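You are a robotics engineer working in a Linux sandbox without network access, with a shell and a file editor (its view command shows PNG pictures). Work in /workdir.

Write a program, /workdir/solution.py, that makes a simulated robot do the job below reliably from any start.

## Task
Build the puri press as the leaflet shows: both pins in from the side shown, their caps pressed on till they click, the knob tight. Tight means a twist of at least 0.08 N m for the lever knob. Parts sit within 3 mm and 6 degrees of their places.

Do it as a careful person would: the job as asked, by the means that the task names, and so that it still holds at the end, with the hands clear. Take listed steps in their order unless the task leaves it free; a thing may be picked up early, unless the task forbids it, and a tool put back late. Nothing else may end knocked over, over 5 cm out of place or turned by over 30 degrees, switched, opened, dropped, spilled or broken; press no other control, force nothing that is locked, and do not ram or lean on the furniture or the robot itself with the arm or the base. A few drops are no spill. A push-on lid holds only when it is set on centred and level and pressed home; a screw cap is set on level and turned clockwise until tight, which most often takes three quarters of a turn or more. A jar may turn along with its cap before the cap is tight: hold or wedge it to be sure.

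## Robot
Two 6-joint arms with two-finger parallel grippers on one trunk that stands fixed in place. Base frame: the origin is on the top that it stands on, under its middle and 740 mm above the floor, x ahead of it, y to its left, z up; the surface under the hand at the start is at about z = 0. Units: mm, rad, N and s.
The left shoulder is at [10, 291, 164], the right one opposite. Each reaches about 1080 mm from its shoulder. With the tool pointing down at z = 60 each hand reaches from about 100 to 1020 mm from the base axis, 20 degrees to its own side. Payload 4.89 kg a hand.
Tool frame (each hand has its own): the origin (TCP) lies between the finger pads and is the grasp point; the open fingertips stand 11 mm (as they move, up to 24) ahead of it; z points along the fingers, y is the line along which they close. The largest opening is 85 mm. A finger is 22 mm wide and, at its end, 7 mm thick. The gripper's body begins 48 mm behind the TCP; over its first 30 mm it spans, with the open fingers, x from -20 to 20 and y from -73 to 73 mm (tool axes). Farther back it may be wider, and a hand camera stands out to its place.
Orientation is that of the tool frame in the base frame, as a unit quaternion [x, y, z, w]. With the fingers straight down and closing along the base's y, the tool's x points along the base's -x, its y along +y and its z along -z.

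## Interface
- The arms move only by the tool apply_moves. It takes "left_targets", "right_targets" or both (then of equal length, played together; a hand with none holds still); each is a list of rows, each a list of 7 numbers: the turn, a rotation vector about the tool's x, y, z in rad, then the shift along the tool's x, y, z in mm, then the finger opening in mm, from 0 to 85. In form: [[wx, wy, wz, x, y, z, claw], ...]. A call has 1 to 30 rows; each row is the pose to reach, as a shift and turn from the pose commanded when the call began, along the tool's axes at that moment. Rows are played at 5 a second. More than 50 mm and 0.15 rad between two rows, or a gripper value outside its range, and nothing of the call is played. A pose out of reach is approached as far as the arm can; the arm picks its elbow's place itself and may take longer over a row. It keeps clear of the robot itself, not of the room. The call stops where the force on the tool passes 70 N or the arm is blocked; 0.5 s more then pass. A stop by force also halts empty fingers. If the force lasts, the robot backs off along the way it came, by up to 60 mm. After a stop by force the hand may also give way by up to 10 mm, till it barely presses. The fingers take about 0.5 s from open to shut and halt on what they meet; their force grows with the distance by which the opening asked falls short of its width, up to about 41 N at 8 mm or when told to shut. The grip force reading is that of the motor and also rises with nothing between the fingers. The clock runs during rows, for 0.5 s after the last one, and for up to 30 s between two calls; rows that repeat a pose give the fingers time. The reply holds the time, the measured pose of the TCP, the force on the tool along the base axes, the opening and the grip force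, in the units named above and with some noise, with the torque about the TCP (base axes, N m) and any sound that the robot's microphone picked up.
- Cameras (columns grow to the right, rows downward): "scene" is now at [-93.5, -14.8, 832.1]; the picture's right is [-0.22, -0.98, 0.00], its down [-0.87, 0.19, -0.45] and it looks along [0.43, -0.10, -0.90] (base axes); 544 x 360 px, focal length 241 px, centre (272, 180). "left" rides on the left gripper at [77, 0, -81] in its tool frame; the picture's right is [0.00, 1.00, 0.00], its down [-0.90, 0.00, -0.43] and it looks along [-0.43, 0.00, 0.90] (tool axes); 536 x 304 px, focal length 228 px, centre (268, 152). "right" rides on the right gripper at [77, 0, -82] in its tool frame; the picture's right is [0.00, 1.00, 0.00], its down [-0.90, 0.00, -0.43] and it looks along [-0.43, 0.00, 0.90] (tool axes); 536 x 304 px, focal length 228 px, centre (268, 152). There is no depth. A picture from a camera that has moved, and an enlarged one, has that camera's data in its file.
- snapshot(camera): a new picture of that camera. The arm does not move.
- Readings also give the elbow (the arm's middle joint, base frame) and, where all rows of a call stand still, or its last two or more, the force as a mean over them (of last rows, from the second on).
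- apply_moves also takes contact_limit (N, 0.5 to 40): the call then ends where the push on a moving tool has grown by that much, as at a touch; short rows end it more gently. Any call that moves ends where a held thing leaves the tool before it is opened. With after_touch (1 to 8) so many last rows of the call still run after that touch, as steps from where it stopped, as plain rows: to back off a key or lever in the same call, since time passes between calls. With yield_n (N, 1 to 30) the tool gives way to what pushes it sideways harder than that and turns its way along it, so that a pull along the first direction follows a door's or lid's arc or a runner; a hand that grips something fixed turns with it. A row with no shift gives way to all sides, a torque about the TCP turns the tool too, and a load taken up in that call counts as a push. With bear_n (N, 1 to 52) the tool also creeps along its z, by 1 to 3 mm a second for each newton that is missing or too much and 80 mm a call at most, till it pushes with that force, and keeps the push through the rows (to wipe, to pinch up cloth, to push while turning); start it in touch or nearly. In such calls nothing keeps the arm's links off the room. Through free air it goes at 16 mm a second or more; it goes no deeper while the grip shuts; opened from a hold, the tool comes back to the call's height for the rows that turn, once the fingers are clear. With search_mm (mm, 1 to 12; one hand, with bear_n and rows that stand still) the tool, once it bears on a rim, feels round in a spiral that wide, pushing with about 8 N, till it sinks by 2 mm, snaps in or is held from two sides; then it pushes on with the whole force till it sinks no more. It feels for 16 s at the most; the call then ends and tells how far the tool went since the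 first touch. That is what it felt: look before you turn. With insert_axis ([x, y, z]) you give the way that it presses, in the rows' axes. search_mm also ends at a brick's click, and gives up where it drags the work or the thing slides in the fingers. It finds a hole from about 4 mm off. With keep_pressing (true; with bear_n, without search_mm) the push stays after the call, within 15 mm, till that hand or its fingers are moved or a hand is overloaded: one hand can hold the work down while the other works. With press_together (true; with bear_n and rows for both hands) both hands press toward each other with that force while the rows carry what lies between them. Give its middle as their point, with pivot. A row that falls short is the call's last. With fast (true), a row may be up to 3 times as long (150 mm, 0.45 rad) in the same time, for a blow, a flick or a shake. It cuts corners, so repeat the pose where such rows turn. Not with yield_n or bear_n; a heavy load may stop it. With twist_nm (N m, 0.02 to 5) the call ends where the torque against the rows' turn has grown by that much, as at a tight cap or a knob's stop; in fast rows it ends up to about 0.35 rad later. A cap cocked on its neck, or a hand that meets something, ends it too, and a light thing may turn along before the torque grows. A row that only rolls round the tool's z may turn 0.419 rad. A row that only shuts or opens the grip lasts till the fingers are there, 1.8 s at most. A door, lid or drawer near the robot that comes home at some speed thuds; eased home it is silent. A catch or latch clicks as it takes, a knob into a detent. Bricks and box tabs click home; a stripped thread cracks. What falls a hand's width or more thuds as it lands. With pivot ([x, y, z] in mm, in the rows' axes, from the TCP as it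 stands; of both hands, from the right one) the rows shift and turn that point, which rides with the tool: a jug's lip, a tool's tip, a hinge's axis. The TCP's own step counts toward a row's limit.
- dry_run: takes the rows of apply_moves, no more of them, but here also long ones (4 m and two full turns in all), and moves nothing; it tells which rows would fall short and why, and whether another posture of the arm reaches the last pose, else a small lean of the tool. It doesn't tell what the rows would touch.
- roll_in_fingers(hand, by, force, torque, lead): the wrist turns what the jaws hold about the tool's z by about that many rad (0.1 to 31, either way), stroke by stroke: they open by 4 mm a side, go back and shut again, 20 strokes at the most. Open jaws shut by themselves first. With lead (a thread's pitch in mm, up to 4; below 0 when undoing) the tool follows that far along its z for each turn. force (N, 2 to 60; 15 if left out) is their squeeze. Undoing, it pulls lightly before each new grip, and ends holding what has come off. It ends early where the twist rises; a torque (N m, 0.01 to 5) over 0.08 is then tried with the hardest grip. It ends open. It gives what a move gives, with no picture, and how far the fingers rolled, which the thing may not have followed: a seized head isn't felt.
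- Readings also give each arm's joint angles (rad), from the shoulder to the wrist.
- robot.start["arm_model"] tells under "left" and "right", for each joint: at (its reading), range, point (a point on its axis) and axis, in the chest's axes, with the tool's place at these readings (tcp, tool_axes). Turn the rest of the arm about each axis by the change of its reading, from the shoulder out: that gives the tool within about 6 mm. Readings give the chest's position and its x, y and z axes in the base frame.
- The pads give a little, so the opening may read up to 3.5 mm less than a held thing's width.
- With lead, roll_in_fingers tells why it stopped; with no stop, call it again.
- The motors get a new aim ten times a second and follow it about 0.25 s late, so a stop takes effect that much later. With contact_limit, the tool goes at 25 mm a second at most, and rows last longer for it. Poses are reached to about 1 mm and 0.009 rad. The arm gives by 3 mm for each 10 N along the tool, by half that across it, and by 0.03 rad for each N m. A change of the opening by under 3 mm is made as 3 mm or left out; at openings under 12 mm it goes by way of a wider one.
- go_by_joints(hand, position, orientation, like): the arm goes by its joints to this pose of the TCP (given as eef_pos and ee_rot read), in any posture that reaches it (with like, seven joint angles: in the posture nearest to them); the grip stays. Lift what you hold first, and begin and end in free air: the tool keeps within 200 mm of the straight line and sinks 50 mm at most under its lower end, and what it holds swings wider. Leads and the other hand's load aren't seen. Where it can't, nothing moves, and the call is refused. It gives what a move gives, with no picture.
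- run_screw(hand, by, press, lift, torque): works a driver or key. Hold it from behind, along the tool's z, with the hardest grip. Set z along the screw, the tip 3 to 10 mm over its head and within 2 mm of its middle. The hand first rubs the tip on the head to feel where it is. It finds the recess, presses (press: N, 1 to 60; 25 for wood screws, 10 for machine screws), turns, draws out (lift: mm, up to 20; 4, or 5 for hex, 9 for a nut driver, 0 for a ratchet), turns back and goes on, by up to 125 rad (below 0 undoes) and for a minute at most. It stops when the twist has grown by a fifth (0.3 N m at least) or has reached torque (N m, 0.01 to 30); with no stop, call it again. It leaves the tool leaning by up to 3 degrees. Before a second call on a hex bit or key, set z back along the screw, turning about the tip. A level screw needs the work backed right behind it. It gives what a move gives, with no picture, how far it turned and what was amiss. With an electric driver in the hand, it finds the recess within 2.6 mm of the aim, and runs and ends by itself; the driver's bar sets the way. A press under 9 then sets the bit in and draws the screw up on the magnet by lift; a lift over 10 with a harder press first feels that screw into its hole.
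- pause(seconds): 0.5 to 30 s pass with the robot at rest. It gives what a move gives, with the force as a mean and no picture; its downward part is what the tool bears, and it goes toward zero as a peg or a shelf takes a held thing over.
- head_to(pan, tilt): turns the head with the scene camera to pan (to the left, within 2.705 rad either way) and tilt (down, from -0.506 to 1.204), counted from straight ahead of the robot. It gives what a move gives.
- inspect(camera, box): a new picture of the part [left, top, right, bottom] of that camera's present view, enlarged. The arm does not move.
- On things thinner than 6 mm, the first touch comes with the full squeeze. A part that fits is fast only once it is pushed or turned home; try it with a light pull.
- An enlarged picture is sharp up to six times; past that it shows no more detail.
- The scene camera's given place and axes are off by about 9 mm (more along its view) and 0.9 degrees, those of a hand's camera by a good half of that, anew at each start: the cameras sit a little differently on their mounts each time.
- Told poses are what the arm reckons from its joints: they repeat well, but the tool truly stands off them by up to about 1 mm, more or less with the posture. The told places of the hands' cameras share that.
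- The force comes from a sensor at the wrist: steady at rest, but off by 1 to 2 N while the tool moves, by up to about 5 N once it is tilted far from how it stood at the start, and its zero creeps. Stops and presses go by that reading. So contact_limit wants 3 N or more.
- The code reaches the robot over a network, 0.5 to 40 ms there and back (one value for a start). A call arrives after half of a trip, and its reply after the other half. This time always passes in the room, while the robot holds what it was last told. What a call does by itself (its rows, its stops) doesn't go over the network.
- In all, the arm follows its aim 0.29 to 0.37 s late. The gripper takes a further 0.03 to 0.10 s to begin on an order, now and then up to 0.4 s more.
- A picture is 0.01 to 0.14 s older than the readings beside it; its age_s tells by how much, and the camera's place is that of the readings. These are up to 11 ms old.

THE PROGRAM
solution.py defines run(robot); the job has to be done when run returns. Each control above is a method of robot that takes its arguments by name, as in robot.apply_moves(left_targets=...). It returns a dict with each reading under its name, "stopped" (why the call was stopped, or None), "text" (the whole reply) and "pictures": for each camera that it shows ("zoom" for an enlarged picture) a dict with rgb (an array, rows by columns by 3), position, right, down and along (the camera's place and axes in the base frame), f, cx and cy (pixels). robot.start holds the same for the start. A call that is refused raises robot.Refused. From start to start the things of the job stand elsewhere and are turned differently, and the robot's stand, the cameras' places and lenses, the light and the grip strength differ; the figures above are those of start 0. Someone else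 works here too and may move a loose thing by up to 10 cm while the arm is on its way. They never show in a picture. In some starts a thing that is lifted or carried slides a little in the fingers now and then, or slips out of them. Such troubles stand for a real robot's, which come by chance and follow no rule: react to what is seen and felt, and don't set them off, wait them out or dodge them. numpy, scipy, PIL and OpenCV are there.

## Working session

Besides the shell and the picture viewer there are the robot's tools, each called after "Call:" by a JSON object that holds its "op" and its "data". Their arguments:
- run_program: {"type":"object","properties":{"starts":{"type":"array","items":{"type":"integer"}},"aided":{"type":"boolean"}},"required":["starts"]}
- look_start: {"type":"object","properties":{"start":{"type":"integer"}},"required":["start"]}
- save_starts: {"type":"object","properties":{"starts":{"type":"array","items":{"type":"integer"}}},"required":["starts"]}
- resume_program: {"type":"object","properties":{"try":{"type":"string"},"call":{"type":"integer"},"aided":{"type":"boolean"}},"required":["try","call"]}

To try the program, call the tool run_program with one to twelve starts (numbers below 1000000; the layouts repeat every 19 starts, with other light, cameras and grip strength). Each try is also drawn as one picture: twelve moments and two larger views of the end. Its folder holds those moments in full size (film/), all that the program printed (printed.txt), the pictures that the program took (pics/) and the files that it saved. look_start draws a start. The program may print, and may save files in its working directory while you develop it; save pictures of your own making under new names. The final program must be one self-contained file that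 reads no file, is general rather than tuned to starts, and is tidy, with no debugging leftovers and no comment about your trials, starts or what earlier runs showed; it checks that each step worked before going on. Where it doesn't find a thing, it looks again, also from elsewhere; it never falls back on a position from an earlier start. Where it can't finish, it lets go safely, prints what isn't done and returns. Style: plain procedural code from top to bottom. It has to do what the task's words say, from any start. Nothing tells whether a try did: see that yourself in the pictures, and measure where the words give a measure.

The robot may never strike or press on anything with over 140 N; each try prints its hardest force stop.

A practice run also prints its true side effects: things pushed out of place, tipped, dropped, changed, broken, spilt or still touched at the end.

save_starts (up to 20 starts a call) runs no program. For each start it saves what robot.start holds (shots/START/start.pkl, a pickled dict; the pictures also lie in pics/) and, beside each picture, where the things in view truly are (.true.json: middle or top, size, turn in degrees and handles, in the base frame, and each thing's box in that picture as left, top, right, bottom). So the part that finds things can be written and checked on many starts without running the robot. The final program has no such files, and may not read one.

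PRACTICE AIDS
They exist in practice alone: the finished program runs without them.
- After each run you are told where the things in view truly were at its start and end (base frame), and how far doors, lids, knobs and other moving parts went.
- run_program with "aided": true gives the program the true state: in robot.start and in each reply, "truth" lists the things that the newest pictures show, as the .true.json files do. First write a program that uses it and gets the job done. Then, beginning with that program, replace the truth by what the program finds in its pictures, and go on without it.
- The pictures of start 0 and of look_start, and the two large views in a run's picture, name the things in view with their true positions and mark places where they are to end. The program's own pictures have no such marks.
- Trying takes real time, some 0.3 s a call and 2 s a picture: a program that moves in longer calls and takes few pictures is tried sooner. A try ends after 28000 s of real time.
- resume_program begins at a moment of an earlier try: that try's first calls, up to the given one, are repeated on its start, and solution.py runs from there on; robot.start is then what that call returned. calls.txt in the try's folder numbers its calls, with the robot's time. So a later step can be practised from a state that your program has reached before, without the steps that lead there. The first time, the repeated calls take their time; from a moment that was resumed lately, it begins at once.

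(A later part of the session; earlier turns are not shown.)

```bash
cd /workdir && sed -n 420,830p solution.py
```

```text
def edge_maps(view, what, shrink):
    """For creases and for silhouettes, and for 16 directions: how like such an edge each spot
    of the shrunken picture is."""
    if (what, shrink) not in view["maps"]:
        rgb, logs = (cv2.resize(view[key], None, fx=shrink, fy=shrink, interpolation=cv2.INTER_AREA)
                     for key in ("rgb", "logs"))
        (dx, dy), (tx, ty) = (np.gradient(image, axis=(1, 0)) for image in (rgb, logs @ np.float32(TINT[what])))
        xx, xy, yy = (dx * dx).sum(2), (dx * dy).sum(2), (dy * dy).sum(2)
        maps, part = np.zeros((2, 16, *xx.shape), np.int8), 0.5 if TINT[what] == GREY else 0.75
        for k in range(16):
            cos, sin = float(np.cos(k * np.pi / 8)), float(np.sin(k * np.pi / 8))
            across = np.maximum(cos * cos * xx + 2 * cos * sin * xy + sin * sin * yy, 0)
            slope = np.maximum(np.sqrt(across) - np.sqrt(np.maximum(xx + yy - across, 0)), 0)
            edge, tint = slope / (slope + 10), np.clip(-(cos * tx + sin * ty) / 0.1, -1, 1)
            for rim, raw in enumerate((0.5 * edge, (1 - part) * edge + part * tint)):
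                wide = cv2.GaussianBlur(cv2.dilate(raw, np.ones((3, 3))), (0, 0), 0.8)
                maps[rim, k, 1:-1, 1:-1] = 120 * wide[1:-1, 1:-1]
        view["maps"][what, shrink] = maps
    return view["maps"][what, shrink]


def sweep(view, name, turns, places, slack):
    """A score for each turn of the thing and each place of its middle, blurred by slack mm."""
    centre, C, mid = places.mean(0), eye_of(view), MIDDLE[kind(name)]
    shrink = min(1, 2 ** (round(2 * np.log2(1.5 / (slack * pixels_per_mm(view, centre)))) / 2))
    maps, ahead, scores = edge_maps(view, kind(name), shrink), at(inv(C), places).astype(np.float32), []
    rows, columns = maps.shape[2:]
    for R in turns:
        pose = frame(centre - R @ mid, R)
        points, _, across, rim = traced(view, name, pose)
        some = np.flatnonzero(unhidden(view, name, at(pose, points)) | (np.ptp(places, axis=0).max() > 40))
        if len(some) < 12:
            scores.append(np.zeros(len(places)))
            continue
        some = some[np.linspace(0, len(some) - 1, 90 if len(places) > 999 else 300).astype(int)]
        way = np.rint(np.arctan2(across[some, 1], across[some, 0]) * 8 / np.pi).astype(int) % 16
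        q = ((points[some] - mid) @ R.T @ C[:3, :3]).astype(np.float32)
        zoom = np.float32(view["f"] * shrink) / np.maximum(ahead[:, 2:] + q[:, 2], 1)
        u, v = (np.clip((ahead[:, k, None] + q[:, k]) * zoom + np.float32(view["centre"][k] * shrink),
                        0, size - 1).astype(np.int32) for k, size in enumerate((columns, rows)))
        scores.append(maps.take(((rim[some] * 16 + way) * rows + v) * columns + u).mean(1))
    return np.array(scores)


def peaks(views, name, turns, places, slack, count):
    """The likeliest (score, pose) from a sweep, each at another place."""
    scores, found = sum(sweep(view, name, turns, places, slack) for view in views), []
    for _ in range(count):
        t, p = np.unravel_index(scores.argmax(), scores.shape)
        found.append((scores[t, p], frame(places[p] - turns[t] @ MIDDLE[kind(name)], turns[t])))
        scores[:, norm(places - places[p], axis=1) < 4 * slack] = -np.inf
    return found


def lattice(reach, step):
    """Evenly spaced points round the origin, as far out along each axis as reach tells."""
    ticks = [np.arange(-(r // step), r // step + 1) * step for r in reach]
    return np.stack(np.meshgrid(*ticks), -1).reshape(-1, len(reach))


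def close_in(views, name, pose, axes, play, reach, arc):
    """Closes in on a pose that is right to within reach mm and arc rad: first by ever finer
    sweeps, along and about those of the axes that have play, then by fitting."""
    views, slack = [dict(view) for view in views], max(reach / 5, 0.9)
    while reach > 1.5:
        step = max(slack / SPREAD[kind(name)], arc / 10)
        places = middle(name, pose) + lattice(reach * (play[:3] > 2), slack) @ axes.T
        turns = turn(lattice([arc], step) * axes[:, play[3:].argmax()]) @ pose[:3, :3]
        pose = peaks(views, name, turns, places, slack, 1)[0][1]
        reach, arc, slack = 1.3 * slack, min(1.3 * step, arc), slack / 2
    pose = fit(views, {name: (pose, axes, play)}, [2, 1.4, 1, 0.7])[name]
    return (*match(views, name, pose), pose)


def home_in(views, name, pose, axes, play, reach):
    """The match and the exact pose of a thing that is within reach mm of this pose. The outline
    of a cap is much the same at any turn, so for a cap several turns are tried."""
    play, about = np.array(play), frame(middle(name, pose))
    hinge = axes[:, play[3:].argmax()]
    if kind(name) == "cap" and reach and abs(hinge @ pose[:3, 2]) < 0.8:
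        turned = [about @ frame(R=turn(angle * hinge)) @ inv(about) @ pose for angle in np.linspace(-1.4, 1.4, 9)]
        return best(close_in(views, name, guess, axes, play, reach, 0) for guess in turned)
    return close_in(views, name, pose, axes, play, reach, 2 * reach / SPREAD[kind(name)])


def align(view, name):
    """Takes the camera to stand a little aside if a thing that lies still then matches much better."""
    pose, shifts = where[name], lattice((4, 4, 0), 0.8)
    scores = sweep(view, name, [pose[:3, :3]], middle(name) - shifts @ eye_of(view)[:3, :3].T, 1)[0]
    trial = dict(view, told=view["told"] @ frame(shifts[scores.argmax()]))
    fit([trial], {name: (pose, np.eye(3), [0.1] * 6)}, [1.5, 1, 0.7])
    if match([trial], name, pose)[1] > match([view], name, pose)[1] + 0.18:
        view["told"] = trial["told"] @ nudge(trial["off"])


def best(results):
    return max(results, key=lambda result: result[0], default=(-np.inf, 0.0, None))


def clashes(name, pose):
    """Whether the thing at this pose would be inside another one that looks like it."""
    solids = [part for part in SHAPES[kind(name)] if "corner" in part or "radius" in part]
    cores = at(pose, [part["T"][:3, 3] for part in solids])
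    depths = np.array([-gap([part], part["T"][None, :3, 3])[0] for part in solids])
    return any((gap(SHAPES[kind(other)], at(inv(T), cores)) < 0.6 * depths - 1.5).any()
               for other, T in where.items() if other != name and TINT[kind(other)] == TINT[kind(name)])


def rough(views, name, centre, reach, floors, count):
    """Likely poses of a thing that lies within reach (x, y) of centre, on one of the floors."""
    what = kind(name)
    slack = np.clip(SPREAD[what] / 20, 2, 8)
    grid = lattice(reach, 1.3 * slack) + centre[:2]
    grid = np.vstack([np.c_[grid, np.full(len(grid), floor + 10.0)] for floor in floors])
    if what in ROUND:
        coloured = np.zeros(len(grid), bool)
        for view in views:
            colour = view["logs"] @ TINT[what]
            colour = cv2.dilate(colour, np.ones((9, 9))) - np.median(colour)
            shows = unhidden(view, name, grid + 10 * EZ) & unhidden(view, name, grid)
            u, v = pixels(view, grid[shows]).astype(int).T
            coloured[shows] |= colour[v, u] > 0.12
        grid = grid[coloured]
        for other in where:
            if other != name and TINT[kind(other)] == TINT[what] and abs(middle(other)[2] - floors[0]) < 35:
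                level = grid * [1, 1, 0] + middle(other) * EZ
                grid = grid[gap(SHAPES[kind(other)], at(inv(where[other]), level)) > 6]
    found = []
    for lie, height in RESTS[what] if len(grid) else []:
        steps = 1 if what in ROUND and not lie[1] else 2 * int(max(1.6 * SPREAD[what] / slack, 10))
        yaws = np.linspace(-0.3, 0.3, 15) if what == "leaflet" else np.arange(steps) * 2 * np.pi / steps
        likely = peaks(views, name, turn(np.outer(yaws, EZ)) @ turn(lie), grid + (height - 10) * EZ, slack, count + 8)
        found += [(score, pose) for score, pose in likely if score > 0 and not clashes(name, pose)][:count]
    found.sort(key=lambda item: -item[0])
    return [pose for score, pose in found if score > 0.7 * found[0][0]], slack


def either_way(name, pose):
    """The pose, and those that look much like it: end for end, or for the lever upside down."""
    about = frame(MIDDLE[kind(name)])
    axes = {"leaflet": [], "lever": [EZ, EX]}.get(name, [EX if kind(name) in ROUND else EZ])
    return [pose] + [pose @ about @ frame(R=turn(np.pi * axis)) @ inv(about) for axis in axes]


def spot(views, name, centre, reach, floors=(BOARD,), count=1):
    """The match and the pose of a thing that lies near centre."""
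    play, results = [8, 8, 8, 1, 1, 10] if name in ("base", "leaflet") else LOOSE, []
    for floor in floors:
        guesses, slack = rough(views, name, centre, reach, [floor], count)
        results += [home_in(views, name, pose, np.eye(3), play, 3 + 1.5 * slack)
                    for guess in guesses for pose in either_way(name, guess)]
        results = [result for result in results if not clashes(name, result[2])]
        if best(results)[1] > SURE:
            break
    return best(results)


# ---------------------------------------------------------------- moving

class Setback(Exception):
    """A step didn't go as it should."""


def tool(hand):
    reading = link["reading"]
    return frame(reading[hand + "_eef_pos"], Rotation.from_quat(reading[hand + "_ee_rot"]).as_matrix())


def opening(hand):
    return link["reading"][hand + "_opening"]


def force(hand):
    return np.array(link["reading"][hand + "_contact_force"])


def hand_shape(hand):
    return gripper(round(opening(hand))), tool(hand)


def loads(hand):
    return [name for name, load in held.items() if load["hand"] == hand]


def take_note(reply):
    """Keeps the reading after a move and follows what is carried. Tells why the move stopped."""
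    link["reading"] = reply
    link["heard"] += str(reply.get("heard", ""))
    for name, load in list(held.items()):
        where[name] = tool(load["hand"]) @ load["pose"]
        if opening(load["hand"]) < 3 or "left the tool" in (reply["stopped"] or ""):
            del held[name]
            if not started(name):
                del where[name]
            raise Setback(f"the {name} slipped out of the fingers")
    return reply["stopped"]


def easy_yaw(hand, T):
    """The yaw of the tool at which the wrist is in the middle of its range."""
    reach = at(T, -WRIST * EZ) - link["robot"].start["arm_model"][hand]["point"][0]
    return np.arctan2(reach[1], reach[0]) + SIDE[hand] * np.arcsin(min(133 / norm(reach[:2]), 1))


def unfold(hand, T):
    """A tool pose as place, lean and yaw, with the yaw inside the wrist's range."""
    lean, easy = swing(-EZ, T[:3, 2]), easy_yaw(hand, T)
    yaw = rotvec(turn(-lean) @ T[:3, :3] @ DOWN)[2]
    return np.r_[T[:3, 3], lean, easy + (yaw - easy + np.pi) % (2 * np.pi) - np.pi]


def fold(place, lean, yaw):
    return frame(place, turn(lean) @ turn(yaw * EZ) @ DOWN)


def wrist_turn(hand, T):
    return unfold(hand, T)[6] - easy_yaw(hand, T)


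def steps(hand, goals, stride=45.0, twist=0.135):
    """Poses that lead the tool from where it is through the goals."""
    poses, here = [], unfold(hand, tool(hand))
    for goal in goals:
        way = unfold(hand, goal) - here
        count = int(max(norm(way[:3]) / stride, (norm(way[3:6]) + abs(way[6])) / twist)) + 1
        poses += [fold(v[:3], v[3:6], v[6]) for v in np.linspace(here, here + way, count + 1)[1:]]
        here = here + way
    return poses


def rows(hand, start, poses):
    """The poses as rows of a call, with turns that run on unbroken past half a turn."""
    result, last = [], np.zeros(3)
    for T in inv(start) @ np.array(poses):
        w = rotvec(T[:3, :3])
        last = min((w + 2 * np.pi * k * unit(w) for k in (0, -1, 1)), key=lambda v: norm(v - last))
        result.append([*last.tolist(), *T[:3, 3].tolist(), float(claw[hand])])
    return result


def play(plans, **options):
    """Takes the hands through their poses. Tells why that stopped early, if it did."""
    starts = {hand: tool(hand) for hand in plans}
    for first in range(0, max(map(len, plans.values())), 22):
        targets = {}
        for hand, poses in plans.items():
            part = poses[first:first + 22]
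            targets[hand + "_targets"], starts[hand] = rows(hand, starts[hand], part), part[-1]
        stopped = take_note(link["robot"].apply_moves(**targets, **options))
        if stopped:
            return stopped
    return None


def move(hand, *goals, stride=45.0, **options):
    """Goes through the goals, and checks that the tool has got to the last one."""
    stopped = play({hand: steps(hand, goals, stride) + [goals[-1]]}, **options)
    if stopped or norm((tool(hand) - goals[-1])[:3, 3]) > 6:
        raise Setback(f"the {hand} hand didn't get where it was sent")


def settle(hand, goal):
    """Corrects till the tool reads the goal closely."""
    for _ in range(2):
        if norm((tool(hand) - goal)[:3, 3]) > 0.5 or norm((tool(hand) - goal)[:3, :3]) > 0.012:
            move(hand, goal, stride=5, contact_limit=8)


def feel(hand, goal, limit, stride=2.0):
    """Moves toward the goal till the push has grown by limit N. Tells how far short of the goal
    it touched, or 0 if it touched nothing."""
    start = tool(hand)
    if not play({hand: steps(hand, [goal], stride)}, contact_limit=limit):
        return 0.0
    return max((goal - tool(hand))[:3, 3] @ unit((goal - start)[:3, 3]), 0.1)


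def shift(hand, by, stride=15.0):
    play({hand: steps(hand, [moved(tool(hand), by)], stride)})


def set_fingers(hand, width):
    if claw[hand] != width:
        claw[hand] = width
        play({hand: [tool(hand)] * 3})


def reaches(hand, goals):
    """Whether a dry run takes the tool from where it is through the goals."""
    for stride, twist in ((45, 0.135), (70, 0.25), (120, 0.4), (500, 1.0)):
        poses = steps(hand, goals, stride, twist)
        if len(poses) <= 30:
            break
    try:
        reply = link["robot"].dry_run(**{hand + "_targets": rows(hand, tool(hand), poses)})
    except link["robot"].Refused:
        return False
    return not any("fall short" in key for key in reply)


def wrist_room(hand, T):
    """The least distance of the wrist's links from the board, the things, and the wall that may
    stand right behind the leaflet."""
    across = turn(easy_yaw(hand, T) * EZ) @ EY
    back = unit(np.cross(across, T[:3, 2]))
    links = np.array([(0, 0), (50, 0), (100, 0), (100, 65), (100, 130)])
    points = at(T, -WRIST * EZ) + links @ [back, SIDE[hand] * across]
    gaps = [gap(SHAPES[kind(name)], at(inv(pose), points)).min() for name, pose in where.items()]
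    wall = where["leaflet"][0, 3] + 190 if "leaflet" in where else np.inf
    return min([points[:, 2].min() - BOARD, wall - points[:, 0].max(), *gaps]) - 55


def attainable(hand, poses):
    """Whether the arm can take the tool through these poses, wherever it is now."""
    return (all(wrist_room(hand, T) > 10 for T in poses)
            and reaches(hand, [hub(hand, tool(hand)), hub(hand, poses[0]), *poses]))


def room(shape, T, skip=()):
    """The least distance of the shape at this pose from the things that lie about."""
    least = 60.0
    for name, pose in where.items():
        if name not in skip:
            if name == "leaflet" or gap(shape, at(inv(T), [middle(name)]))[0] < SPREAD[kind(name)] + least:
                least = min(least, apart(shape, T, SHAPES[kind(name)], pose))
    return least


def clearance(hand, T):
    """The least distance of the hand and its load from the board, the things and the other hand."""
    bodies = [(hand_shape(hand)[0], T)]
    bodies += [(SHAPES[kind(name)], T @ held[name]["pose"]) for name in loads(hand)]
    others = [hand_shape(OTHER[hand])] if norm((T - tool(OTHER[hand]))[:3, 3]) < 450 else []
    return min(min([room(shape, pose, loads(hand)), lowest(shape, pose) - BOARD, wrist_room(hand, T)]
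                   + [apart(shape, pose, *other) for other in others]) for shape, pose in bodies)


def hub(hand, T, height=200):
    """A pose in front of the robot and off the other hand where the hand can turn freely, with the
    wrist much as at T."""
    aside = max(0, SIDE[hand] * tool(OTHER[hand])[1, 3] + 100)
    place, lean = [320 + 0.3 * aside, (190 + aside) * SIDE[hand], height], swing(-EZ, T[:3, 2])
    return fold(place, lean, easy_yaw(hand, fold(place, lean, 0)) + np.clip(wrist_turn(hand, T), -2.7, 2.7))


def route(hand, goal):
    """Waypoints to the goal that keep clear of everything, or None."""
    start = tool(hand)
    ends = [(T[:3, 3], clearance(hand, T)) for T in (start, goal)]
    choices = [[]]
    for height in (120, 180, 260, 360):
        up, over = (moved(T, max(height - T[2, 3], 0) * EZ) for T in (start, goal))
        turning = [hub(hand, start, height), hub(hand, goal, height)]
        out = moved(up, 150 * SIDE[hand] * EY)
        choices += [[up], [over], [up, over], turning, [up, *turning, over], [out, *turning, over]]
    for via in choices:
        if all(clearance(hand, T) > min([25] + [free - 1.5 + 0.1 * norm(T[:3, 3] - end) for end, free in ends])
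               for T in steps(hand, via + [goal], 30, 0.2)) and reaches(hand, via + [goal]):
            return via + [goal]
    return None


def home(hand):
    return frame([480, 560 * SIDE[hand], 300], DOWN)


def travel(hand, goal):
    """Goes to the goal by a clear way. If there is none, the other hand makes room, or else this
    one feels its way up."""
    other = OTHER[hand]
    for _ in range(4):
        if norm(tool(hand) - goal) < 3:
            return
        way = route(hand, goal)
        if way:
            return move(hand, *way)
        way = not loads(other) and norm(tool(other) - home(other)) > 3 and route(other, home(other))
        if way:
            move(other, *way)
        else:
            feel(hand, moved(tool(hand), 35 * EZ), 6, 5)
    raise Setback(f"the {hand} hand has no clear way")


def go_home(*hands):
    """Takes those of the hands that are empty out to the side."""
    for hand in hands:
        if not loads(hand):
            travel(hand, home(hand))


# ---------------------------------------------------------------- looking and finding

def camera_at(camera, T=None):
    """Where a hand's camera is when its tool has this pose."""
    if camera in SIDE:
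        return (tool(camera) if T is None else T) @ lens[camera]["place"] @ nudge(mount[camera])
    return lens[camera]["place"] @ nudge(mount[camera])


def look(camera, point, radius):
    """A picture enlarged to show about that radius round the point."""
    centre, f, q = lens[camera]["centre"], lens[camera]["f"], at(inv(camera_at(camera)), point)
    half = centre / np.clip(centre[1] * norm(q) / (f * radius), 1, 6)
    aim = np.clip(q[:2] / max(q[2], 1) * f + centre, half, 2 * centre - half)
    reply = link["robot"].inspect(camera=camera, box=np.r_[aim - half, aim + half].tolist())
    return make_view(camera, reply["pictures"]["zoom"], [hand_shape(hand) for hand in SIDE])


def lookout(hand, point, bearing, slant, distance, *names):
    """Brings the hand's camera to look at the point from about that distance, along that
```

```bash
cd /workdir && sed -n 830,1200p solution.py
```

```text
    """Brings the hand's camera to look at the point from about that distance, along that
    bearing and that slant from straight down, with little of the named things hidden."""
    set_fingers(hand, 85)
    targets = {name: at(where[name], dots(SHAPES[kind(name)])) for name in names if name in where}
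    targets = {name: p[np.argsort(norm(p - point, axis=1))[:200:5]] for name, p in targets.items()} or {"": point[None]}
    screens = {n: (SHAPES[kind(n)], T) for n, T in where.items() if norm(middle(n) - point) < SPREAD[kind(n)] + 120}
    screens["hand"] = hand_shape(OTHER[hand])
    place, options = lens[hand]["place"], []
    for veer in np.arange(-8, 9) * 0.35:
        for steeper, off, farther in ((0, -0.1, 0), (0, 0.3, 0), (0, 0.3, 70), (0.3, -0.1, 0), (-0.2, -0.25, 70)):
            R = turn((bearing + veer) * EZ) @ turn((0.445 + off + steeper - slant) * EY) @ DOWN
            ray = R @ place[:3, :3] @ [0, np.sin(off), np.cos(off)]
            viewpoint = point - (distance + farther) * ray
            hidden = sum(np.any([covered(shape, at(inv(T), points), at(inv(T), viewpoint))
                                 for other, (shape, T) in screens.items() if other != name], 0).mean()
                         for name, points in targets.items())
            cost = abs(veer) + abs(steeper) + 0.5 * abs(off) + farther / 400 + 2 * hidden
            options.append((cost, frame(viewpoint - R @ place[:3, 3], R)))
    for _, T in sorted(options, key=lambda option: option[0]):
        if norm(tool(hand) - T) < 5:
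            return
        if T[2, 3] > 100 and clearance(hand, T) > 30 and attainable(hand, [T]):
            way = route(hand, T)
            if way:
                return move(hand, *way)
    raise Setback(f"the {hand} camera has nowhere to look from")


def place_base(pose):
    """Takes the base, with all that is built on it, to be at this pose."""
    change = pose @ inv(where["base"])
    for name in ["base"] + built:
        where[name] = change @ where[name]


def find(views, name, centre, reach, count=1):
    """The pose of a thing that has to be in the pictures."""
    _, share, pose = spot(views, name, centre, reach, count=count)
    if share < 0.7 * SEEN:
        raise Setback(f"the {name} isn't to be seen")
    return pose


def calibrate(attempt):
    """Finds the base and the leaflet, and works out from several views of the base how the
    cameras sit on their mounts."""
    where.clear()
    mount.update({camera: np.zeros(6) for camera in mount})
    go_home(*SIDE)
    take_note(link["robot"].head_to(pan=0.15 * np.sin(2.0 * attempt), tilt=1.1))
    picture = link["robot"].snapshot(camera="scene")["pictures"]["scene"]
    lens["scene"]["place"] = told(picture)
    wide = make_view("scene", picture, [hand_shape(hand) for hand in SIDE])
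    views = [look("scene", np.array([350, 0, 20]), 280)]
    point = middle("base", find(views, "base", np.array([330, 0, 20]), (220, 330), 2 + attempt))
    where["leaflet"] = find([wide], "leaflet", point + 190 * EX, (150, 280), 2)
    for hand, side in SIDE.items():
        for bearing, slant, distance, radius in ((0, 0.3, 250, 130), (-1.57, 0.8, 230, 100), (1.57, 0.35, 220, 100)):
            lookout(hand, point, side * bearing + 0.2 * attempt, slant, distance)
            views.append(look(hand, point, radius))
        go_home(hand)
    alone = [find([view], "base", point, (45, 45)) for view in views]
    guess = frame([*np.mean(alone, 0)[:2, 3], BOARD], turn(rotvec(alone[1][:3, :3]) * EZ))
    for view, pose in zip(views, alone):
        off = inv(view["told"]) @ guess @ inv(pose) @ eye_of(view)
        view["off"] = np.r_[off[:3, 3], 100 * rotvec(off[:3, :3])]
    play = [10, 10, 1, 0.1, 0.1, 5]
    where.update(fit(views, {"base": (guess, np.eye(3), play)}, [1.5, 1, 1, 0.6, 0.6, 0.5], calibrate=True))
    if min(match([view], "base", where["base"])[1] for view in views) < SEEN:
        raise Setback("the views of the base don't agree")
    where["leaflet"] = find([wide], "leaflet", middle("leaflet"), (50, 50), 2)


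def overview(veer):
    """Wide pictures of the work place from the empty hands and from the head."""
    centre, views = middle("base"), []
    go_home(*SIDE)
    for hand, side in SIDE.items():
        if not loads(hand):
            lookout(hand, centre + 170 * side * EY, -side * veer, 0.1 + 0.4 * min(veer, 1), 400)
            views.append(look(hand, centre + 170 * side * EY, 400))
            go_home(hand)
    return views + [look("scene", centre + 40 * EX, 260)]


def take_stock(veer):
    """Finds where the base and the loose parts roughly lie, the big ones first."""
    views = overview(veer)
    if home_in(views, "base", where["base"], np.eye(3), [2, 2, 1, 0.2, 0.2, 2], 0)[1] < SEEN:
        known = dict(where)
        where.clear()
        _, share, pose = spot(views, "base", middle("base", known["base"]), (130, 130), count=2)
        where.update(known)
        if share > SEEN:
            place_base(frame([*pose[:2, 3], BOARD], turn(rotvec(pose[:3, :3]) * EZ)))
    for name in sorted(STEPS, key=lambda name: -SPREAD[kind(name)]):
        if name not in built + fast and name not in held:
            results = [home_in(views, name, where[name], np.eye(3), [2, 2, 2, 3, 3, 3], 0)] if name in where else []
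            results = [result for result in results if not clashes(name, result[2])]
            if best(results)[1] < SEEN + 0.1:
                floors = (BOARD, 0) if kind(name) in ROUND else (BOARD,)
                results.append(spot(views, name, middle("base") + 40 * EX, WORK_PLACE, floors, count=2))
            if best(results)[1] > 0.7 * SEEN:
                where[name] = best(results)[2]


def identify(views, name, point, reach):
    """Whether the pictures show the thing where it should be, or else within reach of the point."""
    results = []
    if name in where:
        floors = [middle(name)[2] - RESTS[kind(name)][0][1]] if middle(name)[2] > 40 else []
        results += [home_in(views, name, where[name], np.eye(3), LOOSE, near) for near in (0, 6)]
    else:
        floors = [PLATE_TOP] if norm((point - middle("base"))[:2]) < 120 else []
    if best(results)[1] < SURE + 0.1:
        results.append(spot(views, name, point, (reach, reach), [BOARD, 0] + floors))
    if best(results)[2] is not None:
        results += [home_in(views, name, pose, np.eye(3), LOOSE, 0) for pose in either_way(name, best(results)[2])]
    _, share, pose = best(result for result in results if result[1] and not clashes(name, result[2]))
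    if share < (SURE if kind(name) == "cap" else SEEN):
        return False
    where[name] = pose
    return True


def nearer_hand(point):
    return "left" if point[1] > middle("base")[1] else "right"


def study(name, point):
    """Looks closely for the thing from two sides. Gives the pictures if it is there."""
    hand, radius, views = nearer_hand(point), SPREAD[kind(name)] + 20, []
    go_home(OTHER[hand])
    for bearing in (SIDE[hand] * 1.3, -SIDE[hand] * 0.8):
        lookout(hand, point, bearing, 0.55, 200 + radius / 2, name)
        views.append(look(hand, point, radius))
    return views if identify(views, name, point, 25) else None


def locate(name):
    """Finds a loose part exactly, and searches for it if it isn't where it was."""
    views = name in where and study(name, middle(name))
    for veer in (0.0, 1.0, 2.2):
        if not views:
            where.pop(name, None)
            floors = (BOARD, 0, PLATE_TOP)
            guesses, _ = rough(overview(veer), name, middle("base") + 40 * EX, WORK_PLACE, floors, 2)
            for guess in guesses[:3]:
                views = views or study(name, middle(name, guess))
    if not views:
        raise Setback(f"the {name} isn't to be found")
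    return views


# ---------------------------------------------------------------- picking up and putting down

# name: what it goes onto, its pose there, and how far before that it is lined up
STEPS = {
    "plate": ("base", frame([0, 0, 20]), 26),
    "far pin": ("base", frame([93.2, LUG, 31], turn(-np.pi / 2 * EX)), 59),
    "far cap": ("base", frame([93.2, -LUG, 30], turn(np.pi / 2 * EX)), 16),
    "lever": ("base", frame([-93.2, 0, 54.2]), 26),
    "near pin": ("base", frame([-93.2, LUG, 54.2], turn(-np.pi / 2 * EX)), 59),
    "near cap": ("base", frame([-93.2, -LUG, 53.2], turn(np.pi / 2 * EX)), 16),
    "knob": ("lever", frame([205.4, 0, 8]), 17),
}
# Ways to hold a part: the point between the pads, the roll about the part's x that puts the
# pads on it, its width there, and how far the fingertips reach past the point.
HOLDS = {
    "plate": [((15, 0, 17), 0, 18, 8)],
    "lever": [((x, 0, 0), roll * np.pi / 2, 16, 5) for roll in (0, 1, -1, 2) for x in (80, 105, 130, 160)],
    "pin": [((0, 0, 13), 0, 16, 6), ((0, 0, -14.5), 0, 8, 3.5)],
    "cap": [((0, 0, 13), 0, 18, 6), ((0, 0, 8), np.pi / 2, 16, 4), ((0, 0, 11), 0, 18, 3), ((0, 0, 5), 0, 18, 3)],
    "knob": [((0, 0, 19), 0, 31, 6.5)],
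}
# The end of a part that the hand's own camera is best on.
CAMERA_SIDE = {"plate": EX, "lever": -EX, "pin": EZ, "cap": EZ, "knob": 0 * EZ}
PIN_SHORT = 5       # a pin is let go this far out; it is pushed home together with its cap


def goal(name):
    """The pose that the part is to have."""
    return where[STEPS[name][0]] @ STEPS[name][1]


def miss(name):
    """How far the part is from its place: across its way in, along it, and in angle."""
    T = inv(goal(name)) @ where[name]
    if kind(name) in ROUND:
        return norm(T[:2, 3]), T[2, 3], norm(swing(EZ, T[:3, 2]))
    return norm(T[:2, 3]), T[2, 3], norm(rotvec(T[:3, :3]))


def started(name):
    """Whether a pin is in its hole, a cap on its pin, or the knob on its stud."""
    across, along, angle = miss(name)
    return kind(name) in ROUND and across < 3.5 and angle < 0.25 and -4 < along < STEPS[name][2] - 5.5


def grips(name):
    """The grips on a part. Each has the part's pose in the tool frame, the roll by which it is off
    upright, whether it suits the building, and a cost that ranks it."""
    what = kind(name)
    for rank, (point, roll, width, depth) in enumerate(HOLDS[what]):
        if what not in ROUND:
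            turns = [(pitch, flip) for pitch in (14, 15, 16, 17, 18) for flip in (0, np.pi)]
        else:
            turns = [(pitch, 0) for pitch in ([0] if roll else range(-15, 17))]
        for pitch, flip in turns:
            R = turn(pitch * np.pi / 16 * EY) @ turn(flip * EZ) @ turn(roll * EX)
            suits = {"knob": pitch == 16, "cap": pitch in (8, 9), "pin": 6 <= abs(pitch) <= 9}.get(what, True)
            yield dict(pose=frame((fingertip(width) - depth) * EZ, R) @ frame(-np.array(point)),
                       point=point, width=width, roll=abs(roll), suits=suits and not (rank if what in ROUND else roll),
                       cost=0.1 * rank + 0.15 * (R[0] @ CAMERA_SIDE[what] < -0.1))


def stances(name, pose, grip):
    """The tool poses that hold the part at this pose with this grip, the most upright first."""
    spins, back = [0.0], inv(grip["pose"])
    if kind(name) in ROUND:
        spins = np.arctan2(-pose[2, 1], -pose[2, 0]) - np.arctan2(back[1, 2], back[0, 2]) + np.arange(20) * np.pi / 10
    poses = [pose @ frame(R=turn(spin * EZ)) @ back for spin in spins]
    return sorted((T for T in poses if T[2, 2] < -0.45 and abs(T[2, 1]) < 0.8), key=lambda T: T[2, 2])


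def strain(hand, T):
    """How awkward a tool pose is: 0 for straight down with the wrist in the middle of its range."""
    return 1 + T[2, 2] + 0.5 * abs(T[2, 1]) + 0.1 * abs(T[0, 2]) + 0.02 * abs(wrist_turn(hand, T))


def above(T):
    """Where the tool comes from to take or leave a thing at this pose."""
    return moved(T, 10 * EZ - 40 * T[:3, 2])


def has_room(name, grip, T, floor):
    """Whether the hand has the room to come, hold the part with the tool at this pose, and go."""
    return all(lowest(shape, T) > floor + 0.5
               and room(shape, T, [name]) > 0.8 and room(shape, (T + above(T)) / 2, [name]) > 0.8
               for shape in (gripper(grip["width"]), gripper(grip["width"] + 12)))


def workable(hand, name, grip, T, floor, also=(), spare=5):
    """Whether hand and arm can hold the part with the tool at this pose, with some reach to spare,
    and go to the other poses."""
    poses = [above(T), moved(T, spare * T[:3, 2]), moved(T, 10 * EZ), *also]
    return has_room(name, grip, T, floor) and attainable(hand, poses)


def in_hand(name):
    """The grip on a held part as it was last seen."""
    return dict(held[name]["grip"], pose=held[name]["pose"])


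def snagged(T):
    """How like a failed grip the one at this tool pose is."""
    near = [np.exp(-(norm(at(T, 20 * EZ) - at(snag, 20 * EZ)) / 16) ** 2) for snag in snags]
    return np.dot(near, [0.3 + 0.3 * (T[:3, 1] @ snag[:3, 1]) ** 2 for snag in snags])


def pick_options(hand, name):
    """Grips with their tool poses, the easiest first and those near a failed one last."""
    options = [(grip, T) for grip in grips(name) for T in stances(name, where[name], grip)]
    return sorted(options, key=lambda option: option[0]["cost"] + strain(hand, option[1]) + snagged(option[1]))


def floor_under(name):
    return min(lowest(SHAPES[kind(name)], where[name]), BOARD)


def build_stance(hand, name, grip):
    """The tool pose in which the hand puts the part on with this grip, or None."""
    place = goal(name) @ frame(PIN_SHORT * EZ * (kind(name) == "pin"))
    for T in sorted(stances(name, place, grip), key=lambda T: strain(hand, T))[:8]:
        if workable(hand, name, grip, T, BOARD, [moved(T, STEPS[name][2] * place[:3, 2])]):
            return T
    return None


def free_spot(hand, name):
    """A bare spot where the plate lay; for the hand from the other side, one that is easy to reach."""
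    spots = link["free spot"] + lattice((45, 45, 0), 22.5)
    liked = link["free spot"] + np.array([25, 25 * SIDE[hand], 0]) * (nearer_hand(link["free spot"]) != hand)
    crowd = [gap(SHAPES[kind(n)], at(inv(T), spots)) for n, T in where.items() if n != name]
    return spots[np.argmax(np.minimum(np.min(crowd, 0), 70) - 0.1 * norm(spots - liked, axis=1))]


def rest_options(hand, name, grip, rests):
    """Tool poses that lay the part on a free spot in one of these ways, the best first."""
    free, options = free_spot(hand, name), []
    handy = unit(free - middle("base")) if name == "knob" else goal(name)[:3, 2]
    for rank, (lie, _) in enumerate(rests):
        for yaw in np.arange(4) * np.pi / 2:
            R = turn(yaw * EZ) @ turn(lie)
            pose = frame(free - R @ MIDDLE[kind(name)], R)
            pose[2, 3] += BOARD - lowest(SHAPES[kind(name)], pose)
            as_now = norm(middle(name) - free) < 30 and R[:, 2] @ where[name][:3, 2] > 0.9 and name not in held
            if room(SHAPES[kind(name)], pose, [name]) > 3:
                cost = rank + as_now - 0.2 * R[:, 2] @ handy
                options += [(cost + strain(hand, T), T) for T in stances(name, pose, grip)]
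    return [T for _, T in sorted(options, key=lambda option: option[0])[:10]]


def rest_stance(hand, name, grip, rests, floor=BOARD - 3):
    return next((T for T in rest_options(hand, name, grip, rests) if workable(hand, name, grip, T, floor)), None)


def plan_pick(name):
    """The hand, grip and tool pose to pick the part up with, and where to lay it down again
    if it can't be built in with any grip that it offers now."""
    nearer, floor, rests = nearer_hand(middle(name)), floor_under(name), RESTS[kind(name)]
    builder = {"pin": "left", "cap": "right"}.get(kind(name), nearer)
    go_home(OTHER[builder])
    for grip, T in pick_options(builder, name):
        if (grip["suits"] or name == "lever") and workable(builder, name, grip, T, floor):
            if grip["roll"] or started(name) or build_stance(builder, name, grip) is not None:
                return builder, grip, T, None
    now = np.argmin([norm(turn(lie)[2] - where[name][2, :3]) if kind(name) not in ROUND
                     else abs(turn(lie)[2, 2] - where[name][2, 2]) for lie, _ in rests])
    for choice in (rests[:1], rests[1:2] if name == "knob" and now == 3 else rests[now:now + 1]):
        for hand, spare in ((nearer, 5), (OTHER[nearer], 5), (nearer, 0)):
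            go_home(OTHER[hand])
            for grip, T in pick_options(hand, name):
                if has_room(name, grip, T, floor) and rest_options(hand, name, grip, choice):
                    if workable(hand, name, grip, T, floor, spare=spare):
                        rest = rest_stance(hand, name, grip, choice)
                        if rest is not None:
                            return hand, grip, T, rest
    raise Setback(f"no hand can get at the {name}")


def pick_up(hand, name, grip, T, views):
    """Takes a last look from close above, grips the part and lifts it, or takes it from the other hand."""
    planned, in_place = where[name], started(name)
    set_fingers(hand, grip["width"] + 14)
    travel(hand, above(T))
    view = look(hand, middle(name), SPREAD[kind(name)] + 12)
    if not identify(views + [view], name, middle(name), 10) or match([view], name, where[name])[1] < 0.5 * SEEN:
        raise Setback(f"the {name} isn't where it was")
    new = with_spin(name, where[name], grip["pose"], T)
    if norm((new - T)[:3, :3]) > 0.4 or norm(middle(name) - middle(name, planned)) > 8:
        raise Setback(f"the {name} lies otherwise than it seemed")
    T = new
    move(hand, above(T), moved(T, -28 * T[:3, 2]))
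    short = feel(hand, T, 6, 3)
    if not short:
        settle(hand, T)
    if norm((tool(hand) - T)[:3, 3]) > 2.5:
        snags.append(T)
        shift(hand, above(T)[:3, 3] - T[:3, 3])
        raise Setback(f"the fingers didn't get down to the {name}")
    if short:
        shift(hand, -T[:3, 2])
    set_fingers(hand, 0)
    if not -4.5 < opening(hand) - grip["width"] < 2.5:
        snags.append(T)
        let_go(hand, grip["width"])
        raise Setback(f"the fingers didn't close on the {name}")
    giver, pose = held.get(name), grip["pose"].copy()
    pose[:3, 3] += (inv(tool(hand)) @ T)[:3, 3] * [1, 0, 1]
    held[name] = dict(hand=hand, grip=grip, pose=pose)
    where[name] = tool(hand) @ pose
    if giver:
        let_go(giver["hand"], giver["grip"]["width"])
    elif not in_place:
        move(hand, moved(tool(hand), 10 * EZ), above(tool(hand)), stride=12)


def with_spin(name, pose, in_hand, like):
    """The tool pose that has the part at this pose; for a round part, the one most like the given one."""
    if kind(name) in ROUND:
```

```bash
cd /workdir && sed -n 1200,1548p solution.py
```

```text
    if kind(name) in ROUND:
        R = pose[:3, :3].T @ like[:3, :3] @ in_hand[:3, :3]
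        pose = pose @ frame(R=turn(np.arctan2(R[1, 0] - R[0, 1], R[0, 0] + R[1, 1]) * EZ))
    return pose @ inv(in_hand)


def let_go(hand, width):
    """Opens the fingers from this width and draws them back."""
    for name in loads(hand):
        del held[name]
    set_fingers(hand, width + 12)
    move(hand, above(tool(hand)), stride=15)


def lower(hand, T, beyond):
    """Lowers the load till it touches. Tells how far above T that was."""
    feel(hand, moved(T, -beyond * EZ), 3.5, 1.5)
    return (tool(hand) - T)[2, 3]


def put_down(name, T):
    hand, width = held[name]["hand"], held[name]["grip"]["width"]
    travel(hand, above(T))
    move(hand, moved(T, 10 * EZ), stride=15)
    lower(hand, T, 15)
    let_go(hand, width)


def lay_aside(name):
    """Lays a held part down on the board."""
    hand = held[name]["hand"]
    go_home(OTHER[hand])
    rest = rest_stance(hand, name, in_hand(name), RESTS[kind(name)], BOARD - 8)
    if rest is None:
        raise Setback(f"there is nowhere to lay the {name}")
    put_down(name, rest)


def hand_over(name):
    """Passes a part that lay on its side or back to the other hand, a quarter turn more upright."""
    giver, roll = held[name]["hand"], held[name]["grip"]["roll"]
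    taker, place = OTHER[giver], np.array([max(middle("base")[0], 290), 0, 130])
    go_home(taker)
    for yaw in (0, np.pi):
        R = turn(-SIDE[giver] * np.pi / 4 * EX) @ turn(yaw * EZ) @ DOWN
        offer = frame(place - R @ middle(name, held[name]["pose"]), R)
        for grip in sorted(grips(name), key=lambda grip: grip["cost"]):
            for T in stances(name, offer @ held[name]["pose"], grip):
                if (grip["roll"] < roll and apart(gripper(30), offer, gripper(30), T) > 12
                        and has_room(name, grip, T, BOARD) and attainable(giver, [offer])):
                    travel(giver, offer)
                    if attainable(taker, [above(T), T]):
                        return pick_up(taker, name, grip, T, [look(giver, middle(name), SPREAD[name])])
    raise Setback(f"the {name} can't be passed from hand to hand")


def fetch(name):
    """Gets the part into a hand with a grip that suits the building."""
    for _ in range(4):
        views = locate(name)
        hand, grip, T, rest = plan_pick(name)
        pick_up(hand, name, grip, T, views)
        if rest is None:
            while held[name]["grip"]["roll"]:
                hand_over(name)
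            return
        put_down(name, rest)
    raise Setback(f"the {name} won't lie right")


# ---------------------------------------------------------------- building

def joint(name):
    """The point at which the part meets the base."""
    return at(goal(name), [93.2, 0, 11] if name == "plate" else [0, 0, 0])


def track(views, name, axes, play, reach):
    """The pose of a thing that has most likely not moved, and its match."""
    results = [home_in(views, name, where[name], axes, play, 0)]
    if results[0][1] < SURE + 0.1:
        evidence, share, pose = home_in(views, name, where[name], axes, 3 * np.array(play), reach)
        results.append((evidence - 3 - 0.2 * abs(evidence), share, pose))
    return best(results)[2], best(results)[1]


def measure(name, point, radius):
    """Fits the part and what it goes onto to a picture from each hand."""
    views, under = [look(hand, point, radius) for hand in SIDE], STEPS[name][0]
    guesses = {under: (np.eye(3), [1.5, 1.5, 0.65, 0.2, 0.2, 1]), name: (np.eye(3), [2, 2, 2, 3, 3, 3])}
    if name in held:
        guesses[name] = (tool(held[name]["hand"])[:3, :3], [3, 0.6, 3, 0.5, 8, 0.5])
    for view in views:
        if under == "base" and name in loads(OTHER[view["camera"]]):
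            align(view, under)
    for thing, (axes, play) in guesses.items():
        pose, share = track(views, thing, axes, play, 8)
        if share < 0.7 * SEEN:
            raise Setback(f"the {thing} isn't to be seen where it should be")
        guesses[thing] = (pose, axes, play)
    poses = fit(views, guesses, [1, 0.7, 0.5])
    place_base(poses.get("base", where["base"]))
    where.update(poses)
    if name in held:
        held[name]["pose"] = inv(tool(held[name]["hand"])) @ where[name]


def aim(name, before=0.0):
    """The tool pose that has the held part so far before its place, as the things stand now."""
    return with_spin(name, goal(name) @ frame(before * EZ), held[name]["pose"], tool(held[name]["hand"]))


def watch(hand, name, attempt):
    """Brings the free hand to where its camera sees the part go on."""
    outward = np.sign((joint(name) - middle("base"))[0])
    bearing = -SIDE[hand] * (np.pi / 2 + outward * (0.35, -0.35, 0.7, 0)[attempt % 4])
    lookout(hand, joint(name), bearing, 0.85, 290, name, STEPS[name][0])


def line_up(name, attempt):
    """Brings the held part in front of its place and corrects till both cameras see it in line."""
    hand, lead, small = held[name]["hand"], STEPS[name][2], kind(name) in ROUND
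    go_home(OTHER[hand])
    T = build_stance(hand, name, in_hand(name))
    if T is None:
        raise Setback(f"the {name} can't be brought to its place")
    travel(hand, moved(T, 50 * EZ))
    watch(OTHER[hand], name, attempt)
    measure(name, joint(name) + 25 * EZ, 65 if small else 100)
    for _ in range(5):
        T = aim(name, lead)
        shallow = fingertip(opening(hand)) - at(held[name]["pose"], held[name]["grip"]["point"])[2] < 2.5
        if (shallow and small) or norm((T - tool(hand))[:3, :3]) > 0.45 or not has_room(name, in_hand(name), T, BOARD):
            lay_aside(name)
            raise Setback(f"the {name} has shifted too far in the fingers")
        tip = at(inv(goal(name)), joint(name)) - lead * EZ
        off = at(inv(goal(name)) @ where[name], tip) - tip
        if norm(off[:2]) < 1.2 and abs(off[2] - lead) < 6:
            return settle(hand, T)
        over = moved(T, max((tool(hand) - T)[2, 3], 0) * EZ)
        move(hand, *([over, T] if norm(over - T) > 10 else [T]), stride=5, contact_limit=8)
        measure(name, joint(name) + min(lead / 2, 15) * goal(name)[:3, 2], 45 if small else 60)
    raise Setback(f"the {name} won't line up")


def withdraw(name):
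    """Draws a part that has caught back to where it was lined up."""
    hand = held[name]["hand"]
    shift(hand, (STEPS[name][2] - miss(name)[1]) * goal(name)[:3, 2], 8)
    raise Setback(f"the {name} caught on its way in")


def lay_on(name):
    """Lowers plate or lever between its lugs and lets go."""
    hand = held[name]["hand"]
    if lower(hand, aim(name), 3) > 2.5:
        withdraw(name)
    let_go(hand, held[name]["grip"]["width"])


def push_pin(name):
    """Pushes the pin in by stages, and looks after each whether the base has given way."""
    hand = held[name]["hand"]
    for before, T in [(d, aim(name, d)) for d in (40, PIN_SHORT) if miss(name)[1] > d]:
        short = feel(hand, T, 5)
        measure(name, joint(name), 60)
        if max(short, miss(name)[1] - before) > 3:
            withdraw(name)
    let_go(hand, held[name]["grip"]["width"])


def brace(hand, point):
    """Brings the shut fingertips against the point on the hinge's line, from the hand's own side."""
    axes, side = where["base"][:3, :3], SIDE[hand]
    set_fingers(hand, 0)
    for lean in (0, 0.3, -0.3, 0.55):
        for tilt in (0.4, 0.55, 0.3, 0.15):
            for facing in (1, -1):
                R = axes @ turn(lean * EY) @ turn(-side * tilt * EX) @ turn(-facing * side * np.pi / 2 * EZ) @ DOWN
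                T = frame(point - R @ [-11 * facing, 0, fingertip(0) - 2], R)
                before, beyond = (moved(T, side * d * axes[:, 1]) for d in (8, -PIN_SHORT - 5))
                high = moved(before, 40 * EZ)
                if (clearance(hand, before) > 2 and apart(gripper(0), beyond, *hand_shape(OTHER[hand])) > 14
                        and reaches(hand, [high, before, beyond]) and route(hand, high)):
                    travel(hand, high)
                    move(hand, before, stride=15)
                    return feel(hand, beyond, 3.5, 1.2)
    raise Setback(f"the {hand} hand can't get behind the hinge")


def squeeze(name):
    """Closes both hands in along the hinge till the cap clicks, and eases off again."""
    axis, link["heard"], done = where["base"][:3, 1], "", 0.0
    before = force("left")
    while "snap" not in link["heard"] and done < 12 and (force("left") - before) @ axis < 30:
        play({hand: [moved(tool(hand), -1.2 * side * axis)] * 2 for hand, side in SIDE.items()})
        done += 1.2
    if "snap" in link["heard"]:
        fast.append(name)
    push = np.clip((force("left") - before) @ axis, 0, 40)
    play({hand: [moved(tool(hand), 0.15 * push * side * axis)] * 2 for hand, side in SIDE.items()})


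def press_cap(name):
    """The left fingertips back the pin's head while the right hand presses the cap on."""
    axis, width = where["base"][:3, 1], held[name]["grip"]["width"]
    try:
        brace("left", at(where[name.replace("cap", "pin")], 16 * EZ))
        if feel("right", aim(name), 4, 1.2) > 8.5:
            withdraw(name)
        squeeze(name)
        let_go("right", width)
        if name not in fast:
            brace("right", at(goal(name), 20 * EZ))
            squeeze(name)
            shift("right", 40 * EZ - 6 * axis)
    finally:
        if norm(tool("left")[:3, 3] - joint(name)) < 130:
            move("left", moved(tool("left"), 6 * axis), moved(tool("left"), 8 * axis + 45 * EZ), stride=15)
    if name not in fast:
        raise Setback(f"the {name} didn't click")


def screw_knob(name):
    """Sets the knob on its stud and turns it down till it takes nearly twice the twist asked for."""
    hand, grip = held[name]["hand"], held[name]["grip"]
    if lower(hand, aim(name), 0) > 10.3:
        withdraw(name)
    del held[name]
    set_fingers(hand, 42)
    settle(hand, with_spin(name, goal(name) @ frame(7 * EZ), grip["pose"], tool(hand)))
    for _ in range(6):
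        stopped = take_note(link["robot"].roll_in_fingers(hand=hand, by=15, force=15, torque=0.15, lead=1.25))
        claw[hand] = round(opening(hand))
        if stopped:
            break
    where[name] = goal(name)
    if "torque asked for" in (stopped or ""):
        fast.append(name)
    let_go(hand, 34)
    if name not in fast:
        raise Setback("the knob didn't come tight")


def check(name, attempt):
    """Looks from both hands whether the part sits on its place."""
    for hand in SIDE:
        if norm(tool(hand)[:3, 3] - joint(name)) > 330 or (attempt and name in fast):
            watch(hand, name, attempt)
    measure(name, joint(name), 90 if kind(name) not in ROUND else 50)
    limits = (3, PIN_SHORT + 5, 0.17) if kind(name) == "pin" else (2.5, 2.8, 0.1)
    if (np.abs(miss(name)) > limits).any():
        raise Setback(f"the {name} doesn't sit right")


def build(name, attempt):
    """Puts one part on. On a further attempt it first looks round, and now and then grips anew."""
    if attempt:
        take_stock(0.5 * (attempt % 3))
    if name in held and (attempt % 2 == 0 or build_stance(held[name]["hand"], name, in_hand(name)) is None):
        lay_aside(name)
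    if name in fast:
        where[name] = goal(name)
    else:
        if name not in held:
            fetch(name)
        hand = held[name]["hand"]
        if not started(name):
            line_up(name, attempt)
        {"pin": push_pin, "cap": press_cap, "knob": screw_knob}.get(kind(name), lay_on)(name)
        watch(OTHER[hand], name, attempt)
    check(name, attempt)
    built.append(name)


def true_up(attempt):
    """Looks over the whole press. Plate and lever have play in their hinges; one that sits off
    its place is taken by its bar and set right."""
    centre = middle("base") + 20 * EZ
    go_home(*SIDE)
    for hand, side in SIDE.items():
        lookout(hand, centre, -side * (np.pi / 2 + 0.2 * attempt), 0.6, 300, "plate", "lever")
    for name, tips in (("plate", (15, 0, 12)), ("lever", (108, 0, -4))):
        measure(name, centre, 120)
        if norm((middle(name) - middle(name, goal(name)))[:2]) > 2:
            hand = list(SIDE)[attempt % 2]
            T, right = (pose @ frame(tips + fingertip(17) * EZ, DOWN) for pose in (where[name], goal(name)))
            go_home(OTHER[hand])
            set_fingers(hand, 32)
            travel(hand, moved(T, 60 * EZ))
            if not feel(hand, T, 6, 4):
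                settle(hand, T)
                set_fingers(hand, 0)
                feel(hand, moved(right, (tool(hand) - right)[2, 3] * EZ), 6, 1)
                where[name] = goal(name)
            let_go(hand, 20)
            raise Setback(f"the {name} sat askew")


def prepare(attempt):
    """Finds everything. The place of the plate, which is the first to go, serves to lay parts on."""
    calibrate(attempt)
    take_stock(0.5 * attempt)
    if "plate" not in where:
        raise Setback("the plate isn't to be seen")
    link["free spot"] = middle("plate") * [1, 1, 0] + BOARD * EZ


def persist(step, attempts):
    """Tries a step till it works. Tells whether it did."""
    for attempt in range(attempts):
        try:
            step(attempt)
            return True
        except (Setback, link["robot"].Refused) as setback:
            print(f"Setback: {setback}.")
    return False


def clear_hands(attempt):
    """Lays down what is still held, at worst right where it is, and takes the hands away."""
    for name in list(held):
        hand, width = held[name]["hand"], held[name]["grip"]["width"]
        if attempt == 0:
            lay_aside(name)
        else:
            lower(hand, tool(hand), tool(hand)[2, 3])
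            let_go(hand, width)
    for hand in SIDE:
        if attempt:
            shift(hand, 40 * EZ)
        go_home(hand)


def run(robot):
    """Finds everything, builds the parts on in the leaflet's order, and looks the press over."""
    link.update(robot=robot, reading=robot.start, heard="")
    for camera, picture in robot.start["pictures"].items():
        place = inv(tool(camera)) @ told(picture) if camera in SIDE else told(picture)
        lens[camera] = dict(place=place, f=picture["f"], centre=np.array([picture["cx"], picture["cy"]]))
        mount[camera] = np.zeros(6)
    claw.update(left=85, right=85)
    for hand in SIDE:
        high = frame([*tool(hand)[:2, 3], max(tool(hand)[2, 3], 370)], tool(hand)[:3, :3])
        play({hand: steps(hand, [high, moved(home(hand), 70 * EZ)])})
    done = persist(prepare, 4) and all(persist(partial(build, name), 9) for name in STEPS) and persist(true_up, 4)
    persist(clear_hands, 3)
    missing = [name for name in STEPS if name not in built] or ["setting plate and lever straight"]
    print("The press is built." if done else f"Not done: {', '.join(missing)}.")
```

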